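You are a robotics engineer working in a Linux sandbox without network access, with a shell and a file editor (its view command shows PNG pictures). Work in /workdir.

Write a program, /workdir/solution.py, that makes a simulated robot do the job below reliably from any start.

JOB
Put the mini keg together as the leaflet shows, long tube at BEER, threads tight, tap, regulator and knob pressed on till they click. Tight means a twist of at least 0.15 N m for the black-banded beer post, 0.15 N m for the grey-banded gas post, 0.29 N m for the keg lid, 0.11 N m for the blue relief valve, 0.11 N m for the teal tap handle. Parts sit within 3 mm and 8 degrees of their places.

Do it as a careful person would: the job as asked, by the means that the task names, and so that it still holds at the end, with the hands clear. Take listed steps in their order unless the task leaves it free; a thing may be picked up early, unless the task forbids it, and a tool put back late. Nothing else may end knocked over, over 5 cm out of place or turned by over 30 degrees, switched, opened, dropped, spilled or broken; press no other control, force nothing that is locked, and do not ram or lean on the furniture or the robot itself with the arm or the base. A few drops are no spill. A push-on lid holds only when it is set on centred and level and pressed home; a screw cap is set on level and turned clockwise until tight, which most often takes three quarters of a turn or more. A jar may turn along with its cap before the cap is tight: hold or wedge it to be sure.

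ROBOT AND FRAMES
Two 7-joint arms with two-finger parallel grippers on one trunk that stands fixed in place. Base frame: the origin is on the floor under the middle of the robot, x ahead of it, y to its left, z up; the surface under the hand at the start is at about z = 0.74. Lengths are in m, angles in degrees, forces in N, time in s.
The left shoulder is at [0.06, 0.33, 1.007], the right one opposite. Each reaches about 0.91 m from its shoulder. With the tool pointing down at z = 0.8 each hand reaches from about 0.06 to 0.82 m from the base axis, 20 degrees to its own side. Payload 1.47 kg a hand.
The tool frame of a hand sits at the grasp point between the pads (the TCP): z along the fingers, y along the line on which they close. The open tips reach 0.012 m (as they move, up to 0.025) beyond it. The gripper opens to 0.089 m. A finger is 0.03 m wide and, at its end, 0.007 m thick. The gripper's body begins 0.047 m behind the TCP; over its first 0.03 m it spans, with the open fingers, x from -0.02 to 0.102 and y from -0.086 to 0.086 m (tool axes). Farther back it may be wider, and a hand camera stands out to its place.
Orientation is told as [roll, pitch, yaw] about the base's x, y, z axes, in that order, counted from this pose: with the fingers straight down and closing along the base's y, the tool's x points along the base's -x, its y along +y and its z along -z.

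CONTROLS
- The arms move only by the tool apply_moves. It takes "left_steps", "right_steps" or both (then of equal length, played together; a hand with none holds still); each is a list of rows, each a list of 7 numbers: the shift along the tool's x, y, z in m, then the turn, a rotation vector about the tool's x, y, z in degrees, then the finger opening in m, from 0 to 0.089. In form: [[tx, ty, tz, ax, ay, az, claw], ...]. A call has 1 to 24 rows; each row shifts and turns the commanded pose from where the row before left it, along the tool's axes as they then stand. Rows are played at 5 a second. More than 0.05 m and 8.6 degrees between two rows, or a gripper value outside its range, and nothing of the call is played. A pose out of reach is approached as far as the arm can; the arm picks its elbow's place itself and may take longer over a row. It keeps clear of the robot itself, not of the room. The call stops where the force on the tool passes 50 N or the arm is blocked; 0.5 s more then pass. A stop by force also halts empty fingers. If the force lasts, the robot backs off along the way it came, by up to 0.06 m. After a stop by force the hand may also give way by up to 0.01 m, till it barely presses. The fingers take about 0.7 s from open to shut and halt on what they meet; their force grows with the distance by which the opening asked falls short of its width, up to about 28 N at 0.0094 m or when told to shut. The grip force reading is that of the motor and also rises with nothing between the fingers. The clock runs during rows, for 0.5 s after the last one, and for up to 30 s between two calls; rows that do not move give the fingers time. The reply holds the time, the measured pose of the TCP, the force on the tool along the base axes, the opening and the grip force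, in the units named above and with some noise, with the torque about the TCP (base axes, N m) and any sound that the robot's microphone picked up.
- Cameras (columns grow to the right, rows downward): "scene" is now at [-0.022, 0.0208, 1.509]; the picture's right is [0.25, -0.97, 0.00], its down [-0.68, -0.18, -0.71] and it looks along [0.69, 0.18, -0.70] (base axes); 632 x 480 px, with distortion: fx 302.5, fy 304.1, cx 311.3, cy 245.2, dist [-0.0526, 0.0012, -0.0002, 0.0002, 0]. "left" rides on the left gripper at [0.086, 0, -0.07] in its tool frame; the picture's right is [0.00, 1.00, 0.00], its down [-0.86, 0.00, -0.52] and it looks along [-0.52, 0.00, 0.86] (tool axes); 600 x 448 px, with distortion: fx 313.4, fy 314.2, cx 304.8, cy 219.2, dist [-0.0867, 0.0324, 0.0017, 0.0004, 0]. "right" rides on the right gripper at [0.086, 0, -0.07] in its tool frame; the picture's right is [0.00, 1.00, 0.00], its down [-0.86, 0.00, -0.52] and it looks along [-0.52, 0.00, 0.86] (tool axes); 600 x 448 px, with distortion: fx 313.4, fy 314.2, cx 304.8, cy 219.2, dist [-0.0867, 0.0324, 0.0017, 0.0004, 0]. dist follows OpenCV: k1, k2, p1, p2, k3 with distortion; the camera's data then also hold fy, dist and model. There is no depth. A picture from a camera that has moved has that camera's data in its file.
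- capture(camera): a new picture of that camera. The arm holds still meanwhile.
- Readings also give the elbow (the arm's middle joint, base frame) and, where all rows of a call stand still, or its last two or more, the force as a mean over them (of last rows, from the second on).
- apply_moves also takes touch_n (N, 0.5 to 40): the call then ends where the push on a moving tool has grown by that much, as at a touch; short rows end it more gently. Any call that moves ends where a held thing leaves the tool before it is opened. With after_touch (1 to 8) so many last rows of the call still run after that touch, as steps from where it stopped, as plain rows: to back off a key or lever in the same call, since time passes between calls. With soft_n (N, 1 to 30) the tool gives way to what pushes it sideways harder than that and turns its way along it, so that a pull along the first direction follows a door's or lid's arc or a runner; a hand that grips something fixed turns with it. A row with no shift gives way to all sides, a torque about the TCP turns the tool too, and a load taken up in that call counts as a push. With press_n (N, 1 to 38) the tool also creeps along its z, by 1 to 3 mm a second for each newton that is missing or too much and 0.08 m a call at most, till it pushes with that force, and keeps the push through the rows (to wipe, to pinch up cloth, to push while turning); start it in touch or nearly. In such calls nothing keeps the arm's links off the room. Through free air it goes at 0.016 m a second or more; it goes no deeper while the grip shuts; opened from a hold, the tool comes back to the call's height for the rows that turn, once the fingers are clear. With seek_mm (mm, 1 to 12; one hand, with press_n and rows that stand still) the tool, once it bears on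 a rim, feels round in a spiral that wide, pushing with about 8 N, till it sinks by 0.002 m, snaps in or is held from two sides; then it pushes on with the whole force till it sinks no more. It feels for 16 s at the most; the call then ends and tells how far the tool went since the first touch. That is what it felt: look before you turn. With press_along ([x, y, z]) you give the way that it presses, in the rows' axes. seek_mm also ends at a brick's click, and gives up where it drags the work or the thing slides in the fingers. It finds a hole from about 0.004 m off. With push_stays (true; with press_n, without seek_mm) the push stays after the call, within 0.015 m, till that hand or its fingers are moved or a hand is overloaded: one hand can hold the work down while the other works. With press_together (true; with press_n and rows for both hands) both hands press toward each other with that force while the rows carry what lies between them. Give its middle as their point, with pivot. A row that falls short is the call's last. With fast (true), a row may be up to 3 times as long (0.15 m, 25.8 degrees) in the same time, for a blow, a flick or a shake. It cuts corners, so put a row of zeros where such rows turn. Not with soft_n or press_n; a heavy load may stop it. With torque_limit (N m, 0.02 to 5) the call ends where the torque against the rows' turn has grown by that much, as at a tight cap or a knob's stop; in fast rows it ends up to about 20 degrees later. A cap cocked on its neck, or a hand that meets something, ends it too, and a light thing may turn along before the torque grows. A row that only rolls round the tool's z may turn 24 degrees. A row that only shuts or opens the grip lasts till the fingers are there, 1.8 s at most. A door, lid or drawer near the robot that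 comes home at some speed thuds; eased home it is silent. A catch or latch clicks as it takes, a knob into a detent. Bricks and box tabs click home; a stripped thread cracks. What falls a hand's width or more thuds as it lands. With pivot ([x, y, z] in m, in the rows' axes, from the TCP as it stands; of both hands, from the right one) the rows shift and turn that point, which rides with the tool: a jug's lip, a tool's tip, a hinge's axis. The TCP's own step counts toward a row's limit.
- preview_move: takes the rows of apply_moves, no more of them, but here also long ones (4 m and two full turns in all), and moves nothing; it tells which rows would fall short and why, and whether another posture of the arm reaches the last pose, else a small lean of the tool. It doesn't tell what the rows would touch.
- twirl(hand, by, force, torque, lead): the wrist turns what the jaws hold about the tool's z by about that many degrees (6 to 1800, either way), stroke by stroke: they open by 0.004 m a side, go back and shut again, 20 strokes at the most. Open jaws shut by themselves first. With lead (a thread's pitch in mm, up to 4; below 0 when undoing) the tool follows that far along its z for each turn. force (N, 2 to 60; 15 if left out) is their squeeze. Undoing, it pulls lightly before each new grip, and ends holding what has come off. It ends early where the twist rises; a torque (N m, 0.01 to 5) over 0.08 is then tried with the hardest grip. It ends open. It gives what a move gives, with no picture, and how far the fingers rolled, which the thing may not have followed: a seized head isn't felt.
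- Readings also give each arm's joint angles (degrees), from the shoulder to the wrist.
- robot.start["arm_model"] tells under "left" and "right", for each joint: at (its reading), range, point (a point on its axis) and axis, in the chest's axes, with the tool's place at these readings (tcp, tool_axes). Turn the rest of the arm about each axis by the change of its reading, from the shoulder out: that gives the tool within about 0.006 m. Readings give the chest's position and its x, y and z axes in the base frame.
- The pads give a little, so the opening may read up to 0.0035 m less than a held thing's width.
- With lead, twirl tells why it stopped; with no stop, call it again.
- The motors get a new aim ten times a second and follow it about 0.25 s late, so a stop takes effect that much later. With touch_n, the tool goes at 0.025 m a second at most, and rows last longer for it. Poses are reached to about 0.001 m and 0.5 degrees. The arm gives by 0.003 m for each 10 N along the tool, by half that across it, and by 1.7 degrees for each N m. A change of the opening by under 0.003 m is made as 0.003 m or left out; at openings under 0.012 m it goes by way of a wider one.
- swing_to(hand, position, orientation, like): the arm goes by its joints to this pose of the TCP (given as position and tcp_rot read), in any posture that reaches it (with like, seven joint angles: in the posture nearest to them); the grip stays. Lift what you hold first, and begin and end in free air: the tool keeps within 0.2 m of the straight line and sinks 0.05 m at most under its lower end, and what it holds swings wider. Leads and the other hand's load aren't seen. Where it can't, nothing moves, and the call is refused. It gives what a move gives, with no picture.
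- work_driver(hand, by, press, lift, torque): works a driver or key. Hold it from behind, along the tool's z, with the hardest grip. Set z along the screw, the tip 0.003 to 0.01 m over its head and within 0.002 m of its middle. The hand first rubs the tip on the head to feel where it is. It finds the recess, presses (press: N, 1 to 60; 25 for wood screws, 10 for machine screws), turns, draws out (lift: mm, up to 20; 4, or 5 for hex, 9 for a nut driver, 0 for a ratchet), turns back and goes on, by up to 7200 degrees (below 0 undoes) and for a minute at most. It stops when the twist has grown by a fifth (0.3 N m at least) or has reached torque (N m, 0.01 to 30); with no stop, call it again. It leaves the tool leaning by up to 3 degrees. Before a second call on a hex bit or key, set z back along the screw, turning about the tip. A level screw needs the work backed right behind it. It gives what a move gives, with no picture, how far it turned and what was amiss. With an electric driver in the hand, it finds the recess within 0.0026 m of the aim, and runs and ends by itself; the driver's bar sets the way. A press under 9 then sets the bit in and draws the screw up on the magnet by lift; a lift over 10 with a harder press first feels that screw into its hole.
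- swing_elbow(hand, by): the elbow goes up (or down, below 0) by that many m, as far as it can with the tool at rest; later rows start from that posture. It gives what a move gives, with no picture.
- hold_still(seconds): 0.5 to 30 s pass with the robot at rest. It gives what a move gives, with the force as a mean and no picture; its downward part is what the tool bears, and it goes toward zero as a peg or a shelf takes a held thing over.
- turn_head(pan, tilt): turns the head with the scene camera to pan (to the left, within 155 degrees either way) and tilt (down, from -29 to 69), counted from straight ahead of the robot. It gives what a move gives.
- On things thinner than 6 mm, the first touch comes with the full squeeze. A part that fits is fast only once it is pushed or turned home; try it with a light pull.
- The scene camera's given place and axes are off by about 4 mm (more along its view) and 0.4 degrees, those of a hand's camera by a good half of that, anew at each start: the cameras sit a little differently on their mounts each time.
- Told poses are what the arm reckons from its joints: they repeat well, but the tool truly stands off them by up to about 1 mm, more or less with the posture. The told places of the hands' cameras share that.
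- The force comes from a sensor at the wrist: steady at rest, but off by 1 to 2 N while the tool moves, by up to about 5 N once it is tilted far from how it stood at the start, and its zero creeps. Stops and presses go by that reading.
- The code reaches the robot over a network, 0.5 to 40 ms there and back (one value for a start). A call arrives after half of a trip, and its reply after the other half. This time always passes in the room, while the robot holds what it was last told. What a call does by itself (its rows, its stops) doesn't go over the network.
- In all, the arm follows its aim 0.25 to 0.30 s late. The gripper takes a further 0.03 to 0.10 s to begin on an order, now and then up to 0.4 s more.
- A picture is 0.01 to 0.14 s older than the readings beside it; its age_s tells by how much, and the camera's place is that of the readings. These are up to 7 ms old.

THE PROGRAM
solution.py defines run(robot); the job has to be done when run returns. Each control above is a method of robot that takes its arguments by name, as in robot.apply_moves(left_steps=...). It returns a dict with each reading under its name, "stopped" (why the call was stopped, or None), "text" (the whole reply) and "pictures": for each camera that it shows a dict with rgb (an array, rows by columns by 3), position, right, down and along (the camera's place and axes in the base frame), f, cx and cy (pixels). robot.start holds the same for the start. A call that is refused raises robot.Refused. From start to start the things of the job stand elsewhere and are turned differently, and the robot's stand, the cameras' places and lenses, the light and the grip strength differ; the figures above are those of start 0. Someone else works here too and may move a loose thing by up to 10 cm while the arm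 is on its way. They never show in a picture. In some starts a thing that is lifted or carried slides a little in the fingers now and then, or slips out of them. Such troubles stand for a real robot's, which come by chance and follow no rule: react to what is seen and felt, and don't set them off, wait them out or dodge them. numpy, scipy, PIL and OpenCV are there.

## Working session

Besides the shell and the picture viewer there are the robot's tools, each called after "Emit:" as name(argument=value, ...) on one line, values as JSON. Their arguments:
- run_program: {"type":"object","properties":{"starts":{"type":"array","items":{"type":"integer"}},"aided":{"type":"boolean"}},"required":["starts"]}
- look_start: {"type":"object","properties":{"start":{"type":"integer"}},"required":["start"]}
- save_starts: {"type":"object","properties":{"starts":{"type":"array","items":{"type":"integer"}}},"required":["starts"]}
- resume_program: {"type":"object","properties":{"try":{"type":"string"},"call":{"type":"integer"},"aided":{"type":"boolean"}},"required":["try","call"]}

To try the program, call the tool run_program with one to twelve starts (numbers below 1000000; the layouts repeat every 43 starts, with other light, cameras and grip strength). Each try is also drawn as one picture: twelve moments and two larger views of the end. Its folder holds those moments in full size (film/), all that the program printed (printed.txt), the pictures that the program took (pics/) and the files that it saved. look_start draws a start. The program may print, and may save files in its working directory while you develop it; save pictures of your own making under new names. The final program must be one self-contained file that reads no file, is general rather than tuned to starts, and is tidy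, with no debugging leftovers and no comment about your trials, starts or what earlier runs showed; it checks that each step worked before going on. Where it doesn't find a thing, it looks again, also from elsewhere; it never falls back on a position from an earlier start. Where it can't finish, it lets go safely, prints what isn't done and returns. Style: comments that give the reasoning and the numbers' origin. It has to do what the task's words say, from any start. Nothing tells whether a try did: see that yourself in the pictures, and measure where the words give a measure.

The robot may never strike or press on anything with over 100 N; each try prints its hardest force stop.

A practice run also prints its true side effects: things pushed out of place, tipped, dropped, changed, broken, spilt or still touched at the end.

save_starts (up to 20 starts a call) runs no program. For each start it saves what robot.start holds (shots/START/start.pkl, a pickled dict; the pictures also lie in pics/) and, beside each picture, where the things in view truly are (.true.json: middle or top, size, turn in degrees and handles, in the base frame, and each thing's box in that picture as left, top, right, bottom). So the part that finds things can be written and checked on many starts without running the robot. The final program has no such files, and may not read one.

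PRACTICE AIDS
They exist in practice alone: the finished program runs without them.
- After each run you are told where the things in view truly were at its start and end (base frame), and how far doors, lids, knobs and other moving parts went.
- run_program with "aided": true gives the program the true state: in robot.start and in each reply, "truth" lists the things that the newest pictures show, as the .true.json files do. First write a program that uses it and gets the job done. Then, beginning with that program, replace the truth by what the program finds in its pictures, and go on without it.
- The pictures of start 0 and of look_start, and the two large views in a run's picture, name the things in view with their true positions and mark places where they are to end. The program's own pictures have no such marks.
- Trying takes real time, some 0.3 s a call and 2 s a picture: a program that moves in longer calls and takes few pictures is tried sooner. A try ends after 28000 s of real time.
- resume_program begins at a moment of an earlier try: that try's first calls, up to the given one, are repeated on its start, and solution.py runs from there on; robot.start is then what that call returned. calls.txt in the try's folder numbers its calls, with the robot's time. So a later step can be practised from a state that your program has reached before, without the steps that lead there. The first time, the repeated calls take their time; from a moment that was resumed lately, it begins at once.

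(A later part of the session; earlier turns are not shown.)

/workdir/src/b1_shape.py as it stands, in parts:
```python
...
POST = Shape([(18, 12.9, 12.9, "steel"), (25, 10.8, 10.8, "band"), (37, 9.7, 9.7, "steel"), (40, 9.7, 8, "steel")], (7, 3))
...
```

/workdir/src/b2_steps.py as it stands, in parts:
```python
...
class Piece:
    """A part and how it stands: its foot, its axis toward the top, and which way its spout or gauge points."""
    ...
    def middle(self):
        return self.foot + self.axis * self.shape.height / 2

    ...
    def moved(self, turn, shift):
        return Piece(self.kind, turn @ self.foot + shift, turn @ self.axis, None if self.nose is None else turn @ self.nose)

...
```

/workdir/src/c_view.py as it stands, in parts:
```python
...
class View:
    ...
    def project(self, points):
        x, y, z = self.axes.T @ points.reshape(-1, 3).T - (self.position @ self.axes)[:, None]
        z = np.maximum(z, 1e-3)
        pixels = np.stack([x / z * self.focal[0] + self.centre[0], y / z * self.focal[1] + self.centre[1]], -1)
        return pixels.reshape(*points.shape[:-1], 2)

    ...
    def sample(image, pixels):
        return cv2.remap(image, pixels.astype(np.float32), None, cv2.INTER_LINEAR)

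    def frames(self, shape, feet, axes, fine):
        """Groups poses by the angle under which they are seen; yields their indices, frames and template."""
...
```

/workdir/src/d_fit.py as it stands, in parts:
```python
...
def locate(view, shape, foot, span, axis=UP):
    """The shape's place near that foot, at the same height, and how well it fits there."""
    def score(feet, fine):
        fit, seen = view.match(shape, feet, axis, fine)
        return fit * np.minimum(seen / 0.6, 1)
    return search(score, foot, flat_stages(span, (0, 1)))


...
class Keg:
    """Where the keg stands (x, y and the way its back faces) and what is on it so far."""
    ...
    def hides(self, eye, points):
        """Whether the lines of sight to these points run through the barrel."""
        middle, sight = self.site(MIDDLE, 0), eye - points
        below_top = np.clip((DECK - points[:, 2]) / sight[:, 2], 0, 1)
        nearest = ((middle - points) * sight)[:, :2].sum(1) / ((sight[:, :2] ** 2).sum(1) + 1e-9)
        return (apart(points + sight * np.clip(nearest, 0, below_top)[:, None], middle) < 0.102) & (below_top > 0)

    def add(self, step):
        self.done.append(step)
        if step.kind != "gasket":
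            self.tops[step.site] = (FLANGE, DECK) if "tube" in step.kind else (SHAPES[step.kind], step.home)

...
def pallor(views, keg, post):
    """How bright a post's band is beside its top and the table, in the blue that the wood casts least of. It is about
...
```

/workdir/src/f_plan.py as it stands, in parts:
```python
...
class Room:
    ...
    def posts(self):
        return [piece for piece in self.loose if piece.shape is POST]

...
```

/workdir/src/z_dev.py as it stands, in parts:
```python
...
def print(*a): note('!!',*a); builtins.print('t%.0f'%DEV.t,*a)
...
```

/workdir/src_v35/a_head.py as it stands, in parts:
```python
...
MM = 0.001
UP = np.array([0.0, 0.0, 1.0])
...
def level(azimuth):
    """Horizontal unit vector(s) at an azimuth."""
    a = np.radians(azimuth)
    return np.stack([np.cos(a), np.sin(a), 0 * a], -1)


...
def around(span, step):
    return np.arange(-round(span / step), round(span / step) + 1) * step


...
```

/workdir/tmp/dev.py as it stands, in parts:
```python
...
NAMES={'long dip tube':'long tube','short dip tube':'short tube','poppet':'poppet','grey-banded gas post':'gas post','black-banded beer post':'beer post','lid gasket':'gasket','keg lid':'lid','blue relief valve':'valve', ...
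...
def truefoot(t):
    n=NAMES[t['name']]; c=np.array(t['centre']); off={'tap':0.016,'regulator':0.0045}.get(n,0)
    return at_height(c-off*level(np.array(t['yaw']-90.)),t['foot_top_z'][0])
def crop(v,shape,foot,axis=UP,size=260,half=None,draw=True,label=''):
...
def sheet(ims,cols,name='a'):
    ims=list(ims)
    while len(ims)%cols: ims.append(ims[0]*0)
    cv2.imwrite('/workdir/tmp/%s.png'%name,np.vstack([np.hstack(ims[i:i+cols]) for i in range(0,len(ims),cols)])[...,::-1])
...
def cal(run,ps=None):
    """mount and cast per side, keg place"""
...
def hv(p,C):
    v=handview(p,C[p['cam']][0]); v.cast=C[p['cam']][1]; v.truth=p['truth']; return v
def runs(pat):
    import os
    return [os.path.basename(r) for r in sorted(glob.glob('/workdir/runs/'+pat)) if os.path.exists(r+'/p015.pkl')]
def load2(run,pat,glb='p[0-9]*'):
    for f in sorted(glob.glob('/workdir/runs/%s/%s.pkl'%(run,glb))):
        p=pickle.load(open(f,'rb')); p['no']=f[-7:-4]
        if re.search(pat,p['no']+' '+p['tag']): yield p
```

Emit:
run_program(starts=[64,44,45,46,47,56,48,49], aided=true)

```text
start 64: the program ran to its end; ended at 664 s after 356 calls; force stops 0; side effects: none; picture: runs/037_start64/film.png
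truly, at the start (base frame, m): long dip tube middle [0.577, 0.458, 0.82], turned -81.0 degrees; poppet middle [0.591, 0.363, 0.772], turned -81.0 degrees; short dip tube middle [0.524, 0.248, 0.759], turned -36.0 degrees; poppet middle [0.598, 0.315, 0.772], turned -81.0 degrees; lid gasket middle [0.464, 0.35, 0.743], turned -2.0 degrees; black-banded beer post middle [0.646, 0.235, 0.76], turned 158.0 degrees; black beer tap middle [0.59, -0.07, 0.772], turned -36.0 degrees; grey gas regulator middle [0.613, -0.228, 0.772], turned -156.0 degrees; keg lid middle [0.427, -0.078, 0.749], turned 91.0 degrees; blue relief valve middle [0.507, -0.066, 0.75], turned 149.0 degrees; teal tap handle middle [0.359, 0.079, 0.767], turned -80.0 degrees; yellow pressure knob middle [0.427, -0.22, 0.747], turned -2.0 degrees; valve rest middle [0.52, -0.17, 0.745], turned -90.0 degrees; mini keg middle [0.55, 0.1, 0.843], turned -90.0 degrees; new washer middle [0.51, -0.4, 0.756], turned -90.0 degrees; worn washer middle [0.41, -0.4, 0.744], turned -90.0 degrees
truly, at the end (base frame, m): black-banded beer post middle [0.534, 0.042, 0.92], turned 152.0 degrees; black beer tap middle [0.518, 0.042, 0.959], turned -89.0 degrees; grey-banded gas post middle [0.53, 0.178, 0.92], turned -50.0 degrees; grey gas regulator middle [0.526, 0.179, 0.958], turned -95.0 degrees; keg lid middle [0.532, 0.11, 0.915], turned 100.0 degrees; blue relief valve middle [0.532, 0.11, 0.929], turned 139.0 degrees; teal tap handle middle [0.534, 0.042, 1.006], turned -33.0 degrees; yellow pressure knob middle [0.53, 0.178, 0.986], turned 57.0 degrees; blue gas hose middle [0.395, 0.609, 0.744]; knurled bonnet middle [0.41, -0.5, 0.75], turned 90.0 degrees; blue hose plug middle [0.361, 0.699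, 0.748], turned 0.0 degrees; blue hose plug middle [0.429, 0.699, 0.748], turned 0.0 degrees; red hose plug middle [0.476, 0.699, 0.748], turned 0.0 degrees; red gas hose middle [0.51, 0.609, 0.744]; worn washer middle [0.41, -0.4, 0.744], turned -90.0 degrees; red hose plug middle [0.544, 0.699, 0.748], turned 0.0 degrees
t175 no plan gas post [ 0.154 -0.004  0.74 ]
real 768 cpu 77

start 44: the program ran to its end; ended at 765 s after 418 calls; force stops 0; side effects: none; picture: runs/037_start44/film.png
truly, at the start (base frame, m): long dip tube middle [0.676, 0.338, 0.82], turned -67.0 degrees; poppet middle [0.713, 0.249, 0.772], turned -67.0 degrees; short dip tube middle [0.704, 0.18, 0.759], turned 6.0 degrees; poppet middle [0.732, 0.205, 0.772], turned -67.0 degrees; lid gasket middle [0.56, 0.244, 0.743], turned -131.0 degrees; black-banded beer post middle [0.774, 0.019, 0.76], turned 49.0 degrees; black beer tap middle [0.676, -0.108, 0.772], turned 85.0 degrees; grey-banded gas post middle [0.419, 0.013, 0.76], turned -97.0 degrees; grey gas regulator middle [0.61, -0.137, 0.772], turned 3.0 degrees; keg lid middle [0.773, -0.123, 0.749], turned -39.0 degrees; blue relief valve middle [0.426, -0.205, 0.75], turned -98.0 degrees; teal tap handle middle [0.685, -0.221, 0.767], turned 60.0 degrees; yellow pressure knob middle [0.491, -0.24, 0.747], turned -19.0 degrees; valve rest middle [0.57, -0.22, 0.745], turned -90.0 degrees; mini keg middle [0.6, 0.05, 0.843], turned -90.0 degrees; blue hose plug middle [0.411, 0.649, 0.748], turned 0.0 degrees
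truly, at the end (base frame, m): poppet middle [0.579, 0.119, 0.921], turned -67.0 degrees; lid gasket middle [0.579, 0.051, 0.903], turned -131.0 degrees; black-banded beer post middle [0.577, -0.017, 0.92], turned -63.0 degrees; black beer tap middle [0.561, -0.017, 0.959], turned -90.0 degrees; grey-banded gas post middle [0.579, 0.119, 0.92], turned -49.0 degrees; grey gas regulator middle [0.574, 0.119, 0.958], turned -91.0 degrees; keg lid middle [0.578, 0.051, 0.915], turned 5.0 degrees; blue relief valve middle [0.578, 0.051, 0.929], turned -17.0 degrees; teal tap handle middle [0.577, -0.017, 1.006], turned 73.0 degrees; yellow pressure knob middle [0.579, 0.119, 0.986], turned -71.0 degrees; blue hose plug middle [0.411, 0.649, 0.748], turned 0.0 degrees; blue gas hose middle [0.445, 0.559, 0.744]; knurled bonnet middle [0.46, -0.55, 0.75], turned 90.0 degrees; blue hose plug middle [0.479, 0.649, 0.748], turned 0.0 degrees; worn washer middle [0.46, -0.45, 0.744], turned -90.0 degrees; red hose plug middle [0.526, 0.649, 0.748], turned 0.0 degrees
t272 no plan beer post [ 0.173 -0.031  0.74 ]
t414 lid: it is no longer where it was
real 867 cpu 78

start 45: the program ran to its end; ended at 645 s after 356 calls; force stops 0; side effects: none; picture: runs/037_start45/film.png
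truly, at the start (base frame, m): long dip tube middle [0.696, 0.306, 0.82], turned -101.0 degrees; poppet middle [0.678, 0.212, 0.772], turned -101.0 degrees; short dip tube middle [0.667, 0.102, 0.759], turned -91.0 degrees; poppet middle [0.669, 0.165, 0.772], turned -101.0 degrees; lid gasket middle [0.562, 0.207, 0.743], turned -52.0 degrees; black-banded beer post middle [0.814, 0.259, 0.76], turned 111.0 degrees; black beer tap middle [0.754, -0.206, 0.772], turned 123.0 degrees; grey-banded gas post middle [0.554, 0.106, 0.76], turned 50.0 degrees; grey gas regulator middle [0.711, -0.399, 0.772], turned -54.0 degrees; keg lid middle [0.621, -0.209, 0.749], turned -111.0 degrees; blue relief valve middle [0.48, 0.003, 0.75], turned 71.0 degrees; teal tap handle middle [0.457, -0.095, 0.767], turned -50.0 degrees; yellow pressure knob middle [0.527, -0.414, 0.747], turned 106.0 degrees; valve rest middle [0.62, -0.32, 0.745], turned -90.0 degrees; mini keg middle [0.65, -0.05, 0.843], turned -90.0 degrees; worn washer middle [0.51, -0.55, 0.744], turned -90.0 degrees
truly, at the end (base frame, m): lid gasket middle [0.651, -0.05, 0.903], turned -52.0 degrees; black-banded beer post middle [0.65, -0.118, 0.92], turned 123.0 degrees; black beer tap middle [0.634, -0.118, 0.959], turned -91.0 degrees; grey-banded gas post middle [0.651, 0.018, 0.92], turned 72.0 degrees; grey gas regulator middle [0.646, 0.018, 0.958], turned -90.0 degrees; keg lid middle [0.65, -0.05, 0.915], turned 78.0 degrees; blue relief valve middle [0.65, -0.05, 0.929], turned 97.0 degrees; teal tap handle middle [0.65, -0.118, 1.006], turned -58.0 degrees; yellow pressure knob middle [0.651, 0.018, 0.986], turned 66.0 degrees; blue hose plug middle [0.461, 0.549, 0.748], turned 0.0 degrees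; knurled bonnet middle [0.51, -0.65, 0.75], turned 90.0 degrees; worn washer middle [0.51, -0.55, 0.744], turned -90.0 degrees; blue hose plug middle [0.529, 0.549, 0.748], turned 0.0 degrees; blue gas hose middle [0.495, 0.459, 0.744]; red hose plug middle [0.576, 0.549, 0.748], turned 0.0 degrees; new washer middle [0.61, -0.55, 0.756], turned -90.0 degrees
real 802 cpu 124

start 46: the program ran to its end; ended at 756 s after 459 calls; force stops 0; side effects: none; picture: runs/037_start46/film.png
truly, at the start (base frame, m): long dip tube middle [0.517, 0.353, 0.82], turned -70.0 degrees; poppet middle [0.55, 0.263, 0.772], turned -70.0 degrees; short dip tube middle [0.603, 0.434, 0.759], turned 154.0 degrees; poppet middle [0.566, 0.218, 0.772], turned -70.0 degrees; lid gasket middle [0.385, 0.221, 0.743], turned -34.0 degrees; black-banded beer post middle [0.394, 0.078, 0.76], turned 176.0 degrees; black beer tap middle [0.702, -0.032, 0.772], turned 29.0 degrees; grey-banded gas post middle [0.766, 0.401, 0.76], turned -159.0 degrees; grey gas regulator middle [0.708, -0.261, 0.772], turned 10.0 degrees; keg lid middle [0.565, -0.129, 0.749], turned -72.0 degrees; blue relief valve middle [0.409, -0.206, 0.75], turned -14.0 degrees; teal tap handle middle [0.664, -0.103, 0.767], turned -63.0 degrees; yellow pressure knob middle [0.363, -0.165, 0.747], turned -70.0 degrees; mini keg middle [0.55, 0.05, 0.843], turned -90.0 degrees; valve rest middle [0.52, -0.22, 0.745], turned -90.0 degrees; tube stand middle [0.542, 0.286, 0.754], turned -70.0 degrees
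truly, at the end (base frame, m): lid gasket middle [0.55, 0.049, 0.903], turned 8.0 degrees; black-banded beer post middle [0.55, -0.019, 0.92], turned 100.0 degrees; black beer tap middle [0.534, -0.02, 0.959], turned -87.0 degrees; grey-banded gas post middle [0.551, 0.117, 0.92], turned -158.0 degrees; grey gas regulator middle [0.547, 0.117, 0.958], turned -91.0 degrees; keg lid middle [0.551, 0.049, 0.915], turned -61.0 degrees; blue relief valve middle [0.551, 0.049, 0.929], turned 28.0 degrees; teal tap handle middle [0.55, -0.019, 1.006], turned -52.0 degrees; yellow pressure knob middle [0.551, 0.117, 0.986], turned -39.0 degrees; knurled bonnet middle [0.41, -0.55, 0.75], turned 90.0 degrees; blue hose plug middle [0.361, 0.648, 0.748], turned 0.0 degrees; blue gas hose middle [0.395, 0.559, 0.744]; blue hose plug middle [0.429, 0.648, 0.748], turned 0.0 degrees; red hose plug middle [0.476, 0.648, 0.748], turned 0.0 degrees; worn washer middle [0.41, -0.45, 0.744], turned -90.0 degrees; red gas hose middle [0.51, 0.559, 0.744]
real 872 cpu 62

start 47: the program ran to its end; ended at 1050 s after 557 calls; force stops 0; side effects: none; picture: runs/037_start47/film.png
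truly, at the start (base frame, m): long dip tube middle [0.546, 0.334, 0.82], turned -83.0 degrees; poppet middle [0.558, 0.238, 0.772], turned -83.0 degrees; short dip tube middle [0.708, 0.191, 0.759], turned 43.0 degrees; poppet middle [0.563, 0.191, 0.772], turned -83.0 degrees; lid gasket middle [0.372, 0.007, 0.743], turned 172.0 degrees; black beer tap middle [0.56, -0.149, 0.772], turned -84.0 degrees; grey-banded gas post middle [0.763, 0.209, 0.76], turned -144.0 degrees; grey gas regulator middle [0.615, -0.235, 0.772], turned -152.0 degrees; keg lid middle [0.473, -0.348, 0.749], turned -99.0 degrees; blue relief valve middle [0.42, -0.213, 0.75], turned -38.0 degrees; teal tap handle middle [0.343, -0.141, 0.767], turned -110.0 degrees; yellow pressure knob middle [0.488, -0.209, 0.747], turned 22.0 degrees; tube stand middle [0.555, 0.262, 0.754], turned -83.0 degrees; mini keg middle [0.55, 0.0, 0.843], turned -90.0 degrees; valve rest middle [0.52, -0.27, 0.745], turned -90.0 degrees; new washer middle [0.51, -0.5, 0.756], turned -90.0 degrees
truly, at the end (base frame, m): long dip tube middle [0.529, -0.044, 0.844], turned -85.0 degrees; poppet middle [0.538, 0.091, 0.921], turned -52.0 degrees; poppet middle [0.529, -0.044, 0.921], turned -88.0 degrees; lid gasket middle [0.533, 0.024, 0.903], turned 155.0 degrees; black-banded beer post middle [0.529, -0.045, 0.92], turned 169.0 degrees; black beer tap middle [0.512, -0.044, 0.959], turned -94.0 degrees; grey-banded gas post middle [0.539, 0.091, 0.92], turned -101.0 degrees; grey gas regulator middle [0.534, 0.091, 0.958], turned -94.0 degrees; keg lid middle [0.534, 0.023, 0.915], turned -107.0 degrees; blue relief valve middle [0.534, 0.023, 0.929], turned -11.0 degrees; teal tap handle middle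 [0.529, -0.045, 1.006], turned -82.0 degrees; yellow pressure knob middle [0.539, 0.091, 0.986], turned 73.0 degrees; blue hose plug middle [0.361, 0.599, 0.748], turned 0.0 degrees; knurled bonnet middle [0.41, -0.6, 0.75], turned 90.0 degrees; blue hose plug middle [0.429, 0.599, 0.748], turned 0.0 degrees; blue gas hose middle [0.395, 0.509, 0.744]
t153 poppet: the poppet slipped out
t236 gas post: it is no longer where it was
t262 MISSED beer post [ 0.133 -0.021  0.74 ]
t262 MISSED gas post [0.266 0.278 0.74 ]
t262 no plan gas post [ 0.133 -0.021  0.74 ]
t302 BAD CONFIRM gas post
t481 gas post: it would not go on
t519 MISSED gas post [0.282 0.255 0.74 ]
real 1245 cpu 125

start 56: the program ran to its end; ended at 748 s after 401 calls; force stops 0; side effects: none; picture: runs/037_start56/film.png
truly, at the start (base frame, m): long dip tube middle [0.634, 0.339, 0.82], turned -83.0 degrees; poppet middle [0.645, 0.244, 0.772], turned -83.0 degrees; short dip tube middle [0.768, 0.207, 0.759], turned -12.0 degrees; poppet middle [0.651, 0.196, 0.772], turned -83.0 degrees; lid gasket middle [0.468, -0.107, 0.743], turned 24.0 degrees; black-banded beer post middle [0.464, 0.252, 0.76], turned 95.0 degrees; black beer tap middle [0.761, -0.069, 0.772], turned -107.0 degrees; grey-banded gas post middle [0.572, 0.35, 0.76], turned -1.0 degrees; grey gas regulator middle [0.636, -0.168, 0.772], turned -63.0 degrees; keg lid middle [0.757, 0.009, 0.749], turned -92.0 degrees; blue relief valve middle [0.694, -0.122, 0.75], turned 98.0 degrees; teal tap handle middle [0.445, 0.09, 0.767], turned 25.0 degrees; yellow pressure knob middle [0.429, -0.207, 0.747], turned 121.0 degrees; valve rest middle [0.57, -0.22, 0.745], turned -90.0 degrees; mini keg middle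 [0.6, 0.05, 0.843], turned -90.0 degrees; tube stand middle [0.642, 0.268, 0.754], turned -83.0 degrees
truly, at the end (base frame, m): poppet middle [0.567, 0.121, 0.921], turned -82.0 degrees; poppet middle [0.566, -0.016, 0.921], turned -71.0 degrees; lid gasket middle [0.566, 0.053, 0.903], turned 25.0 degrees; black-banded beer post middle [0.566, -0.015, 0.92], turned 129.0 degrees; black beer tap middle [0.55, -0.015, 0.959], turned -90.0 degrees; grey-banded gas post middle [0.567, 0.121, 0.92], turned 97.0 degrees; grey gas regulator middle [0.562, 0.121, 0.958], turned -89.0 degrees; keg lid middle [0.566, 0.053, 0.915], turned -111.0 degrees; blue relief valve middle [0.566, 0.053, 0.929], turned 111.0 degrees; teal tap handle middle [0.566, -0.015, 1.006], turned 175.0 degrees; yellow pressure knob middle [0.567, 0.121, 0.986], turned 45.0 degrees; blue hose plug middle [0.411, 0.648, 0.748], turned 0.0 degrees; knurled bonnet middle [0.46, -0.55, 0.75], turned 90.0 degrees; blue gas hose middle [0.445, 0.559, 0.744]; blue hose plug middle [0.479, 0.648, 0.748], turned 0.0 degrees; worn washer middle [0.46, -0.45, 0.744], turned -90.0 degrees
t365 no plan lid [ 0.155 -0.04   0.74 ]
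t398 lid: it is no longer where it was
real 855 cpu 72

start 48: the program ran to its end; ended at 741 s after 404 calls; force stops 0; side effects: none; picture: runs/037_start48/film.png
truly, at the start (base frame, m): long dip tube middle [0.633, 0.296, 0.82], turned -91.0 degrees; poppet middle [0.631, 0.2, 0.772], turned -91.0 degrees; short dip tube middle [0.782, 0.148, 0.759], turned -72.0 degrees; poppet middle [0.631, 0.152, 0.772], turned -91.0 degrees; lid gasket middle [0.382, 0.082, 0.743], turned 19.0 degrees; black-banded beer post middle [0.45, 0.269, 0.76], turned 0.0 degrees; black beer tap middle [0.573, -0.216, 0.772], turned -36.0 degrees; grey-banded gas post middle [0.538, 0.143, 0.76], turned -162.0 degrees; grey gas regulator middle [0.593, -0.403, 0.772], turned -170.0 degrees; keg lid middle [0.442, -0.256, 0.749], turned 92.0 degrees; blue relief valve middle [0.418, -0.15, 0.75], turned -47.0 degrees; teal tap handle middle [0.346, -0.142, 0.767], turned -172.0 degrees; yellow pressure knob middle [0.415, -0.385, 0.747], turned 43.0 degrees; blue hose plug middle [0.361, 0.549, 0.748], turned 0.0 degrees; blue hose plug middle [0.429, 0.549, 0.748], turned 0.0 degrees; red hose plug middle [0.476, 0.549, 0.748], turned 0.0 degrees
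truly, at the end (base frame, m): lid gasket middle [0.55, -0.049, 0.903], turned 68.0 degrees; black-banded beer post middle [0.55, -0.117, 0.92], turned 79.0 degrees; black beer tap middle [0.534, -0.117, 0.959], turned -92.0 degrees; grey-banded gas post middle [0.55, 0.019, 0.92], turned -138.0 degrees; grey gas regulator middle [0.546, 0.019, 0.958], turned -89.0 degrees; keg lid middle [0.55, -0.049, 0.915], turned 108.0 degrees; blue relief valve middle [0.55, -0.049, 0.929], turned -65.0 degrees; teal tap handle middle [0.55, -0.117, 1.006], turned -164.0 degrees; yellow pressure knob middle [0.55, 0.019, 0.986], turned 36.0 degrees; blue hose plug middle [0.361, 0.549, 0.748], turned 0.0 degrees; knurled bonnet middle [0.41, -0.65, 0.75], turned 90.0 degrees; blue hose plug middle [0.429, 0.549, 0.748], turned 0.0 degrees; worn washer middle [0.41, -0.55, 0.744], turned -90.0 degrees; red hose plug middle [0.476, 0.549, 0.748], turned 0.0 degrees; blue gas hose middle [0.395, 0.459, 0.744]; new washer middle [0.51, -0.55, 0.756], turned -90.0 degrees
t178 gas post: it is no longer where it was
t250 gas post: it is stuck on its place
t257 NOT HOME gas post [ 0.8 -1.2  4. ] 0
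t573 BAD CONFIRM tap
real 811 cpu 78

start 49: the program ran to its end; ended at 655 s after 355 calls; force stops 0; side effects: none; picture: runs/037_start49/film.png
truly, at the start (base frame, m): long dip tube middle [0.539, 0.307, 0.82], turned -87.0 degrees; poppet middle [0.544, 0.211, 0.772], turned -87.0 degrees; short dip tube middle [0.692, 0.247, 0.759], turned 64.0 degrees; poppet middle [0.546, 0.163, 0.772], turned -87.0 degrees; lid gasket middle [0.623, 0.404, 0.743], turned -71.0 degrees; black-banded beer post middle [0.43, 0.2, 0.76], turned -57.0 degrees; black beer tap middle [0.465, -0.155, 0.772], turned 144.0 degrees; grey-banded gas post middle [0.469, 0.346, 0.76], turned -79.0 degrees; grey gas regulator middle [0.575, -0.29, 0.772], turned 1.0 degrees; keg lid middle [0.659, -0.21, 0.749], turned 1.0 degrees; blue relief valve middle [0.556, -0.166, 0.75], turned 55.0 degrees; teal tap handle middle [0.737, -0.248, 0.767], turned -173.0 degrees; yellow pressure knob middle [0.381, -0.235, 0.747], turned 34.0 degrees; tube stand middle [0.542, 0.235, 0.754], turned -87.0 degrees; mini keg middle [0.55, 0.0, 0.843], turned -90.0 degrees; valve rest middle [0.52, -0.27, 0.745], turned -90.0 degrees
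truly, at the end (base frame, m): poppet middle [0.55, -0.067, 0.921], turned -90.0 degrees; lid gasket middle [0.549, 0.0, 0.903], turned -69.0 degrees; black-banded beer post middle [0.55, -0.068, 0.92], turned -34.0 degrees; black beer tap middle [0.534, -0.068, 0.959], turned -91.0 degrees; grey-banded gas post middle [0.551, 0.068, 0.92], turned 10.0 degrees; grey gas regulator middle [0.546, 0.068, 0.958], turned -91.0 degrees; keg lid middle [0.55, 0.0, 0.915], turned 24.0 degrees; blue relief valve middle [0.55, 0.0, 0.929], turned 178.0 degrees; teal tap handle middle [0.55, -0.068, 1.006], turned -174.0 degrees; yellow pressure knob middle [0.551, 0.068, 0.986], turned 157.0 degrees; blue hose plug middle [0.361, 0.599, 0.748], turned 0.0 degrees; knurled bonnet middle [0.41, -0.6, 0.75], turned 90.0 degrees; blue hose plug middle [0.429, 0.599, 0.748], turned 0.0 degrees; blue gas hose middle [0.395, 0.509, 0.744]; worn washer middle [0.41, -0.5, 0.744], turned -90.0 degrees; red hose plug middle [0.476, 0.599, 0.748], turned 0.0 degrees
real 740 cpu 67
```

```bash
cd /workdir && grep -E '== plan|SET|CHECK|TRUE|confirm |sight:|CAUGHT|TIGHT|FINISH|keg \[|stock|!!' runs/037_start47/log.txt | awk 'NR>18 && NR<110' | cut -c1-330
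```

```text
      keg [ 0.5504  0.0005 -0.0639] err [0.4 0.5] yaw -90.0
      CHECK poppet None 0.99
stock [('poppet', [0.564, 0.192, 0.76], 0), ('poppet', [0.559, 0.241, 0.76], 0), ('gas post', [0.763, 0.209, 0.74], 0), ('beer post', [0.684, -0.02, 0.74], 0), ('gasket', [0.371, 0.008, 0.74], 0), ('lid', [0.472, -0.348, 0.74], 0), ('valve', [0.419, -0.212, 0.74], 0), ('tap', [0.576, -0.148, 0.74], 0), ('regulator', [0.616, -0.2
== plan poppet left cost 4.3 tilt 0 width 12 pick [  0.564    0.1922   0.7949 322.5      0.    ] place [  0.5504  -0.0675   0.9439 322.5      0.    ]
      confirm err [ 0.3 -0.2  0. ] nose None moved 2.0
      sight: in hand moved [-0.5  0.   0. ] lean 0.5 0.0 keg moved [-0.6  1. ] site [ 0.5 -0.4] true-believed [1.1 0.2 0.3] tilt 0
      SET True aim err [-0.2  0.1] foot z 0.9089
      keg [ 0.5506  0.0008 -0.0339] err [0.6 0.8] yaw -90.0
      TRUE [0.4 0.2 0. ] tilt 0 yaw -83.0
      CHECK poppet [ 1.  -0.5  0. ] [ 0.57  0.98  0.   37.5 ]
== plan poppet left cost 4.0 tilt 0 width 12 pick [  0.5586   0.2408   0.7949 330.       0.    ] place [  0.5507   0.0688   0.9439 330.       0.    ]
      confirm err [-0.8  0.4  0. ] nose None moved 2.0
      sight: in hand moved [0. 0. 0.] lean -0.0 0.0 keg moved [-0.7 -0.7] site [0.3 0.2] true-believed [ 0.4 -0.3 -0.2] tilt 0
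      SET True aim err [0.1 0.2] foot z 0.9089
      keg [ 0.5506  0.0009 -0.0639] err [0.6 0.9] yaw -90.0
      TRUE [ 0.4 -0.9  0. ] tilt 0 yaw -70.0
      CHECK poppet [0.5 0.5 0. ] [ 0.55  0.98  0.   36.  ]
== plan gas post left cost 1.8 tilt -10 width 25 pick [  0.7633   0.2089   0.7776 105.     -10.    ] place [  0.5506   0.0689   0.9421  82.5    -10.    ]
!! gas post: it is no longer where it was
      keg [ 0.5504  0.0004 -0.0639] err [0.4 0.4] yaw -90.0
      CHECK gas post None 0.99
!! MISSED beer post [ 0.133 -0.021  0.74 ]
!! MISSED gas post [0.266 0.278 0.74 ]
stock [('gas post', [0.683, -0.02, 0.74], 0), ('beer post', [0.817, 0.278, 0.74], 0), ('gasket', [0.372, 0.007, 0.74], 0), ('lid', [0.472, -0.347, 0.74], 0), ('valve', [0.419, -0.213, 0.74], 0), ('tap', [0.577, -0.146, 0.74], 0), ('regulator', [0.616, -0.238, 0.74], 0), ('handle', [0.343, -0.14, 0.74], 0), ('knob', [0.485, -0.20
!! no plan gas post [ 0.133 -0.021  0.74 ]
      keg [ 0.5367  0.0222 -4.3539] err [-0.3  0.2] yaw -94.0
== plan gas post right cost 5.0 tilt 30 width 25 pick [  0.6846  -0.0237   0.7796 112.5     30.    ] place [  0.5427   0.0867   0.9441 105.      30.    ]
      confirm err [-132.  -299.2    0. ] nose None moved 327.0
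!! BAD CONFIRM gas post
      sight: in hand moved [0. 0. 0.] lean 0.1 0.0 keg moved [-0.1 -0.8] site [0.3 0. ] 
      SET True aim err [-0.7 -0.1] foot z 0.9005
      CAUGHT False
      keg [ 0.5365  0.0225 -4.3539] err [-0.5  0.5] yaw -94.0
      sight: in hand moved [-0.1  0.  -0.1] lean -0.1 0.0 keg moved [ 0.2 -0.9] site [0.1 0.1] 
      SET True aim err [-0.3  1.7] foot z 0.9003
      CAUGHT False
      sight: in hand moved [-0.4  0.  -0.2] lean 0.6 0.0 keg moved [-0.9 -0.6] site [-0.  -0.1] 
      SET True aim err [-3.2  1.4] foot z 0.9002
      CAUGHT False
      sight: in hand moved [-0.7  0.  -0.4] lean 0.1 0.0 keg moved [-1.9  1.1] site [ 0.  -0.2] 
      SET True aim err [-0.4  0.4] foot z 0.8989
      CAUGHT False
      keg [ 0.5337  0.0231 -4.4739] err [-0.3  0.1] yaw -94.0
      sight: in hand moved [-0.4  0.  -0.2] lean -0.0 0.0 keg moved [ 0.1 -0.7] site [-0.2 -0.1] 
      SET False aim err [0.1 1.6] foot z 0.9102
      sight: in hand moved [-0.3  0.  -0.2] lean -0.1 0.0 keg moved [0.2 0. ] site [-0.1  0.3] 
      SET False aim err [-2.4  1.9] foot z 0.9095
!! gas post: it would not go on
      keg [ 0.5337  0.0228 -4.5939] err [-0.3 -0.2] yaw -94.0
      CHECK gas post None [ 0.18  0.87  0.46 34.  ]
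!! MISSED gas post [0.282 0.255 0.74 ]
stock [('beer post', [0.683, -0.018, 0.74], 0), ('gasket', [0.372, 0.007, 0.74], 0), ('lid', [0.472, -0.347, 0.74], 0), ('valve', [0.421, -0.212, 0.74], 0), ('tap', [0.575, -0.147, 0.74], 0), ('regulator', [0.615, -0.238, 0.74], 0), ('handle', [0.342, -0.142, 0.74], 0), ('knob', [0.486, -0.209, 0.74], 0)] keg [ 0.5337  0.0228 -4
stock [('beer post', [0.683, -0.018, 0.74], 0), ('gas post', [0.816, 0.278, 0.74], 0), ('gasket', [0.371, 0.007, 0.74], 0), ('lid', [0.472, -0.347, 0.74], 0), ('valve', [0.419, -0.212, 0.74], 0), ('tap', [0.576, -0.147, 0.74], 0), ('regulator', [0.615, -0.239, 0.74], 0), ('handle', [0.342, -0.141, 0.74], 0), ('knob', [0.486, -0.
== plan gas post left cost 2.2 tilt 15 width 25 pick [ 0.8154  0.2781  0.7784  7.5    15.    ] place [ 0.5386  0.0902  0.9429 37.5    15.    ]
      confirm err [-0.7  0.9  0. ] nose None moved 0.0
      sight: in hand moved [0.2 0.  0. ] lean 0.0 0.0 keg moved [0. 0.] site [-1.1  0.4] true-believed [ 0.9 -0.4 -0.1] tilt 0
      SET True aim err [ 0.3 -0.7] foot z 0.9045
      CAUGHT True
      confirm err [ 0.5 -0.1 -0.5] nose None moved 1.0
      TIGHT True gas post 0.232 turned 1614
      keg [ 0.5334  0.024  -3.9939] err [ 0.4 -0. ] yaw -94.0
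      TRUE [-0.2 -0.8  0. ] tilt 0 yaw -101.0
      CHECK gas post [0. 0. 1.] [ 0.43  0.81  0.41 24.75]
== plan beer post right cost 4.0 tilt -20 width 25 pick [  0.684   -0.0197   0.779  300.     -20.    ] place [  0.5292  -0.0425   0.9435  67.5    -20.    ]
      confirm err [ 0.3 -0.2  0. ] nose None moved 1.0
      sight: in hand moved [-0.9  0.   0.3] lean -0.1 0.0 keg moved [-0.2  0. ] site [0.4 0.1] true-believed [ 1.3 -0.6  0.3] tilt 0
      SET True aim err [ 1.4 -0. ] foot z 0.9047
      CAUGHT True
      confirm err [ 1.2 -0.4 -0.2] nose None moved 1.0
      TIGHT True beer post 0.210 turned 1065
      keg [ 0.5333  0.024  -3.8739] err [ 0.3 -0. ] yaw -94.0
      TRUE [ 0.3 -0.2  0. ] tilt 0 yaw 170.0
      CHECK beer post [ 0. -1.  0.] [ 0.38  0.68  0.35 18.5 ]
== plan gasket right cost 2.5 tilt 0 width 10 pick [ 0.3521  0.0216  0.7675 52.5     0.    ] place [ 0.5186  0.0432  0.9425 37.5     0.    ]
      confirm err [ 0.  -0.2  0. ] nose None moved 1.0
      sight: in hand moved [ 0.1  0.  -0. ] lean -1.0 0.0 keg moved [ 0.3 -0.3] site [0.2 0.2] true-believed [-1.1 -0.2  0.5] tilt 0
      SET True aim err [-1.3  0.3] foot z 0.9143
      keg [ 0.5338  0.0237 -3.8739] err [ 0.8 -0.3] yaw -94.0
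      TRUE [-0.8  0.3  0. ] tilt 0 yaw 156.0
      CHECK gasket [-1.5  0.8  0. ] [0.81 0.97 0.79 0.63]
== plan lid right cost 0.6 tilt -5 width 58 pick [ 0.4718 -0.3476  0.765  67.5    -5.    ] place [ 0.5336  0.0232  0.938  67.5    -5.    ]
      confirm err [-0.1  0.5  0. ] nose None moved 1.0
      sight: in hand moved [-0.9  0.   0.1] lean -1.2 0.0 keg moved [-0.6  0. ] site [0.3 0.5] true-believed [ 0.8  0.5 -0.2] tilt 0
      SET True aim err [ 0.6 -0.1] foot z 0.9121
      CAUGHT True
      confirm err [ 0.5 -0.3  0.1] nose None moved 1.0
      TIGHT True lid 0.460 turned 1084
      keg [ 0.5335  0.024  -3.8739] err [ 0.5 -0. ] yaw -94.0
      TRUE [-0.5  0.   0. ] tilt 0 yaw -107.0
      CHECK lid [0. 0. 0.] [ 0.57  0.99  0.01 43.  ]
== plan valve right cost 1.8 tilt -5 width 21 pick [ 0.4192 -0.2119  0.7737 52.5    -5.    ] place [ 0.5334  0.0238  0.9557 67.5    -5.    ]
```

```bash
cd /workdir && cat tmp/t79.py; grep -n -E 'pic |MISSED|BAD' runs/037_start47/log.txt | sed -n 25,75p | cut -c1-100
```

```text
exec(open('/workdir/tmp/dev.py').read())
for run in sum([runs(a) for a in sys.argv[1:]],[]):
    ps=list(load2(run,'^0(0|1[0-6])|gas post','p0[0-6]*')); C=cal(run,ps); keg=Keg(); keg.place=C['keg']; msg=[]
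    cur=[]; S=[ps[1:15]]
    for p in ps[15:]+[None]:
        if p and p['tag'].startswith('sweep'): cur.append(p)
        else:
            if len(cur)>=8: S.append(cur[:8])
            cur=[]
    for s in S:
        vs=[hv(p,C) for p in s]; m=[]
        for t in alltruth(s):
            k=NAMES[t['name']]
            if 'post' in k and t['centre'][2]<0.8:
                sp=np.array([*t['centre'][:2],0.74])+square_grid(0.004,0.004); f=sightings(vs,keg,k,sp,STANDING if t['tilt']<10 else (93,0))
                if f: m.append('%s%s %.2f'%(k[0],'L' if t['tilt']>10 else '',pallor(vs,keg,max(f,key=lambda a:a[0])[1])))
        msg.append(' '.join(sorted(m)))
    print(run,' | '.join(msg))
109:#89   pic 025 sweep poppet
111:#91   pic 026 sweep poppet
113:#93   pic 027 sweep poppet
116:#96   pic 028 sweep poppet
118:#98   pic 029 sweep poppet
120:#100   pic 030 sweep poppet
122:#102   pic 031 sweep poppet
127:#105   pic 032 approach poppet
133:#110   pic 033 sight poppet
143:#118   pic 034 view_keg poppet
149:#120   pic 035 approach poppet
155:#125   pic 036 sight poppet
165:#133   pic 037 view_keg poppet
171:#135   pic 038 approach gas post
176:#139   pic 039 view_keg gas post
180:#141   pic 040 sweep gas post
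182:#143   pic 041 sweep gas post
185:#146   pic 042 sweep gas post
187:#148   pic 043 sweep gas post
190:#151   pic 044 sweep gas post
192:#153   pic 045 sweep gas post
194:#155   pic 046 sweep gas post
196:#157   pic 047 sweep gas post
197:!! MISSED beer post [ 0.133 -0.021  0.74 ]
198:!! MISSED gas post [0.266 0.278 0.74 ]
211:#168   pic 048 view_keg gas post
215:#170   pic 049 approach gas post
217:!! BAD CONFIRM gas post
222:#175   pic 050 sight gas post
234:#184   pic 051 view_keg gas post
237:#186   pic 052 sight gas post
252:#198   pic 053 sight gas post
268:#211   pic 054 sight gas post
283:#223   pic 055 view_keg gas post
286:#225   pic 056 sight gas post
296:#233   pic 057 sight gas post
314:#248   pic 058 view_keg gas post
318:#250   pic 059 sweep gas post
321:#253   pic 060 sweep gas post
324:#256   pic 061 sweep gas post
326:#258   pic 062 sweep gas post
330:#262   pic 063 sweep gas post
332:#264   pic 064 sweep gas post
334:#266   pic 065 sweep gas post
336:#268   pic 066 sweep gas post
337:!! MISSED gas post [0.282 0.255 0.74 ]
340:#270   pic 067 sweep gas post
342:#272   pic 068 sweep gas post
344:#274   pic 069 sweep gas post
346:#276   pic 070 sweep gas post
350:#280   pic 071 sweep gas post
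```

```bash
cd /workdir && cat > tmp/t80.py <<'E'
exec(open('/workdir/tmp/dev.py').read())
run='037_start47'
ps=list(load2(run,'','p0[0-7]*')); C=cal(run,ps); keg=Keg(); keg.place=C['keg']
ims=[]
for kind,foot in (('beer',np.array([0.683,-0.02,0.74])),('gas',np.array([0.817,0.278,0.74]))):
  for rng in (range(1,15),range(39,47),[48]):
    vs=[(ps[i]['no'],hv(ps[i],C)) for i in rng]
    post=Piece('gas post',foot)
    out=[]
    for no,v in vs:
        px=v.project(post.middle)
        if 4<px[0]<595 and 4<px[1]<443 and v.open[int(px[1]),int(px[0])] and not keg.hides(v.position,post.middle[None])[0]:
            p=pallor([v],keg,post)*1.3; out.append('%s:%.2f'%(no,p))
            ims.append(crop(v,POST,foot,size=200,draw=False,label='%s %s %.2f'%(kind,no,p)))
    print(kind,out,'%.2f'%pallor([v for _,v in vs],keg,post))
sheet(ims,6)
E
python3 tmp/t80.py
```

```text
beer ['005:-0.54', '006:-0.32', '012:-0.15'] -0.30
beer ['040:-0.02', '044:-0.50', '045:0.84'] 0.10
beer ['049:0.76'] 0.58
gas ['002:1.00', '012:1.03', '013:1.07'] 0.94
gas ['040:-0.28', '041:0.29'] 0.00
gas [] 0.00
```

View /workdir/tmp/a.png

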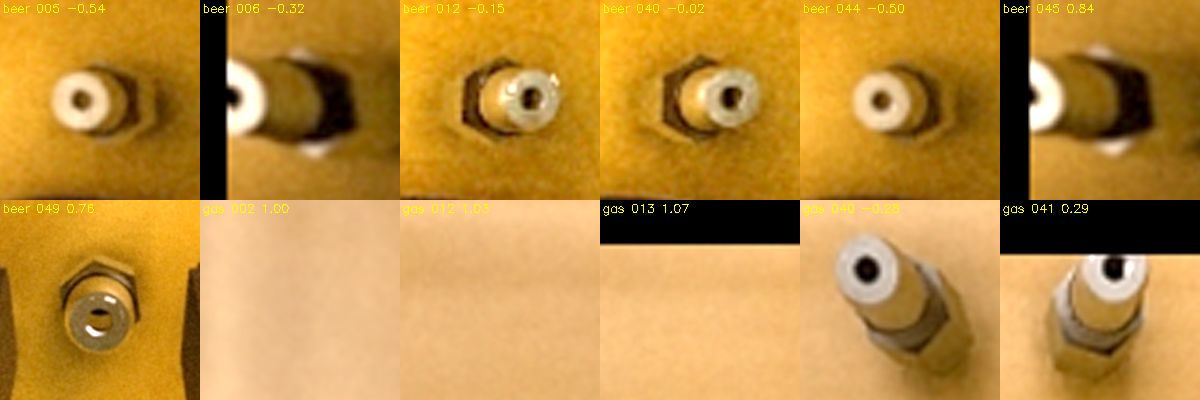

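```bash
cd /workdir && cat > tmp/t81.py <<'E'
exec(open('/workdir/tmp/dev.py').read())
ims=[]; R={'gas':[],'beer':[]}
for run in sum([runs(a) for a in sys.argv[1:]],[]):
    ps=list(load2(run,'^0(0|1[0-6])|sight (gas|beer) post','p0[0-9]*')); C=cal(run,ps); seen=set()
    for p in ps[15:]:
        if not p['tag'].startswith('sight') or not p.get('held') or 'post' not in p['tag']: continue
        k=p['tag'].split()[1]
        if k in seen: continue
        seen.add(k)
        v=hv(p,C); held=Piece(*p['held']); post=held.moved(v.hand[1],v.hand[0])
        foot,_=locate(v,POST,post.foot,2*MM,post.axis)
        _, (frame,), _ = next(v.frames(POST, foot[None], post.axis[None], True))
        circle = level(np.arange(0, 360, 15.0))
        band = foot + np.vstack([0.011 * level(around(50, 10)) + z * UP for z in (0.0205,0.0215, 0.0225, 0.0235)]) @ frame
        b,t=(np.log(v.sample(v.rgb, v.project(points)[None])[0, :, 2].clip(0) + 4) for points in (band, foot + (0.006 * circle + POST.height * UP) @ frame))
        val=(np.percentile(b,60),np.median(t),np.log(np.median(v.rgb[...,2])+4))
        R[k].append(val)
        ims.append(crop(v,POST,foot,post.axis,size=130,draw=False,label='%s %s %.1f'%(k[0],run[1:3]+run[9:],val[0]-val[1])))
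for k in R:
    a=np.array(R[k]); print(k,len(a)); print(' b',np.sort(a[:,0]).round(1)); print(' b-t',np.sort(a[:,0]-a[:,1]).round(1)); print(' b-m',np.sort(a[:,0]-a[:,2]).round(1))
sheet(ims,12)
E
python3 tmp/t81.py '03[3-7]*'
```

```text
gas 21
 b [2.6 4.4 4.4 4.4 4.4 4.5 4.5 4.5 4.6 4.6 4.7 4.7 4.7 4.7 4.7 4.8 4.8 4.9 4.9 4.9 4.9]
 b-t [-0.4  0.4  0.4  0.4  0.4  0.5  0.5  0.5  0.5  0.5  0.5  0.5  0.5  0.5  0.5  0.6  0.6  0.6  0.6  0.7  0.8]
 b-m [-1.2  0.7  0.8  0.8  0.8  0.8  0.8  0.8  0.8  0.8  0.8  0.9  0.9  0.9  1.   1.   1.   1.   1.   1.   1.1]
beer 20
 b [1.4 1.8 2.1 2.2 2.2 2.3 2.3 2.3 2.3 2.4 2.4 2.4 2.4 2.6 2.6 2.7 2.8 3.1 3.2 3.3]
 b-t [-2.8 -2.2 -2.1 -2.  -2.  -2.  -2.  -1.9 -1.9 -1.9 -1.9 -1.8 -1.7 -1.7 -1.7 -1.6 -1.5 -1.4 -0.6  0.2]
 b-m [-2.2 -1.8 -1.8 -1.7 -1.7 -1.7 -1.6 -1.6 -1.3 -1.2 -1.2 -1.2 -1.2 -1.2 -1.2 -1.  -1.  -1.  -0.9 -0.5]
```

View /workdir/tmp/a.png

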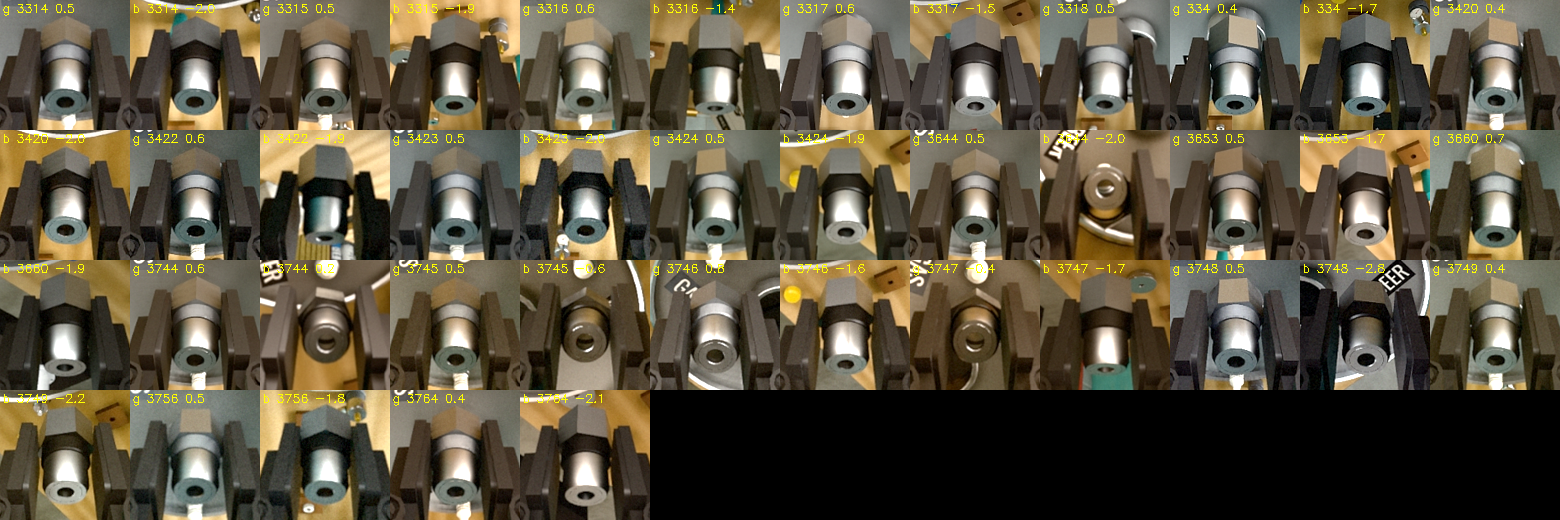

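```bash
cd /workdir && cat > tmp/t82.py <<'E'
exec(open('/workdir/tmp/dev.py').read())
rows=[]
for run in sum([runs(a) for a in sys.argv[1:]],[]):
    ps=list(load2(run,'^0(0|1[0-6])|(sweep|approach) gas post|approach beer post','p0[0-7]*')); C=cal(run,ps); keg=Keg(); keg.place=C['keg']
    for p in ps[1:]:
        if p['cam']=='scene': continue
        v=None
        for t in p['truth'] or []:
            k=NAMES.get(t['name'],'')
            if 'post' not in k or t['centre'][2]>0.8 or t['tilt']>5: continue
            v=v or hv(p,C); keg.place=p['keg'] if int(p['no'])>15 else C['keg']
            post=Piece(k,truefoot(t)); px=v.project(post.middle)
            if not(4<px[0]<595 and 4<px[1]<443 and v.open[int(px[1]),int(px[0])] and not keg.hides(v.position,post.middle[None])[0]): continue
            foot,fit=locate(v,POST,post.foot,2.8*MM)
            _, (frame,), _ = next(v.frames(POST, foot[None], UP[None], True))
            circle = level(np.arange(0, 360, 15.0))
            band = foot + np.vstack([0.011 * level(around(80, 10)) + z * UP for z in (0.021, 0.023, 0.024)]) @ frame
            band2 = foot + np.vstack([0.0108 * level(around(80, 10)) + z * UP for z in (0.0205,0.022,0.0235)]) @ frame
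            S={}
            for n,pts in (('band',band),('band2',band2),('top',foot + (0.006 * circle + POST.height * UP) @ frame),('table',post.foot+0.03*circle),('neck',foot+(0.0097*level(around(80,10))+0.031*UP)@frame),('hex',foot+(0.012*level(around(80,10))+0.009*UP)@frame)):
                q=v.project(pts)[None]; S[n]=np.log(v.sample(v.rgb,q)[0].clip(0)+4); S[n+'o']=v.sample(v.open,q)[0]
            s=v.position-post.middle; d=np.linalg.norm(s)
            rows.append(dict(run=run,no=p['no'],tag=p['tag'],k=k,fit=fit,d=d,ang=np.degrees(np.arccos(s[2]/d)),med=np.log(np.median(v.rgb.reshape(-1,3),0)+4),key=(run,k,tuple(np.round(t['centre'],2))),im=crop(v,POST,foot,size=110,draw=False),**S))
pickle.dump(rows,open('tmp/posts.pkl','wb')); print(len(rows))
E
time python3 tmp/t82.py '03[3-7]*'
```

```text
569
real	0m47.334s
user	0m47.928s
sys	0m1.369s
```

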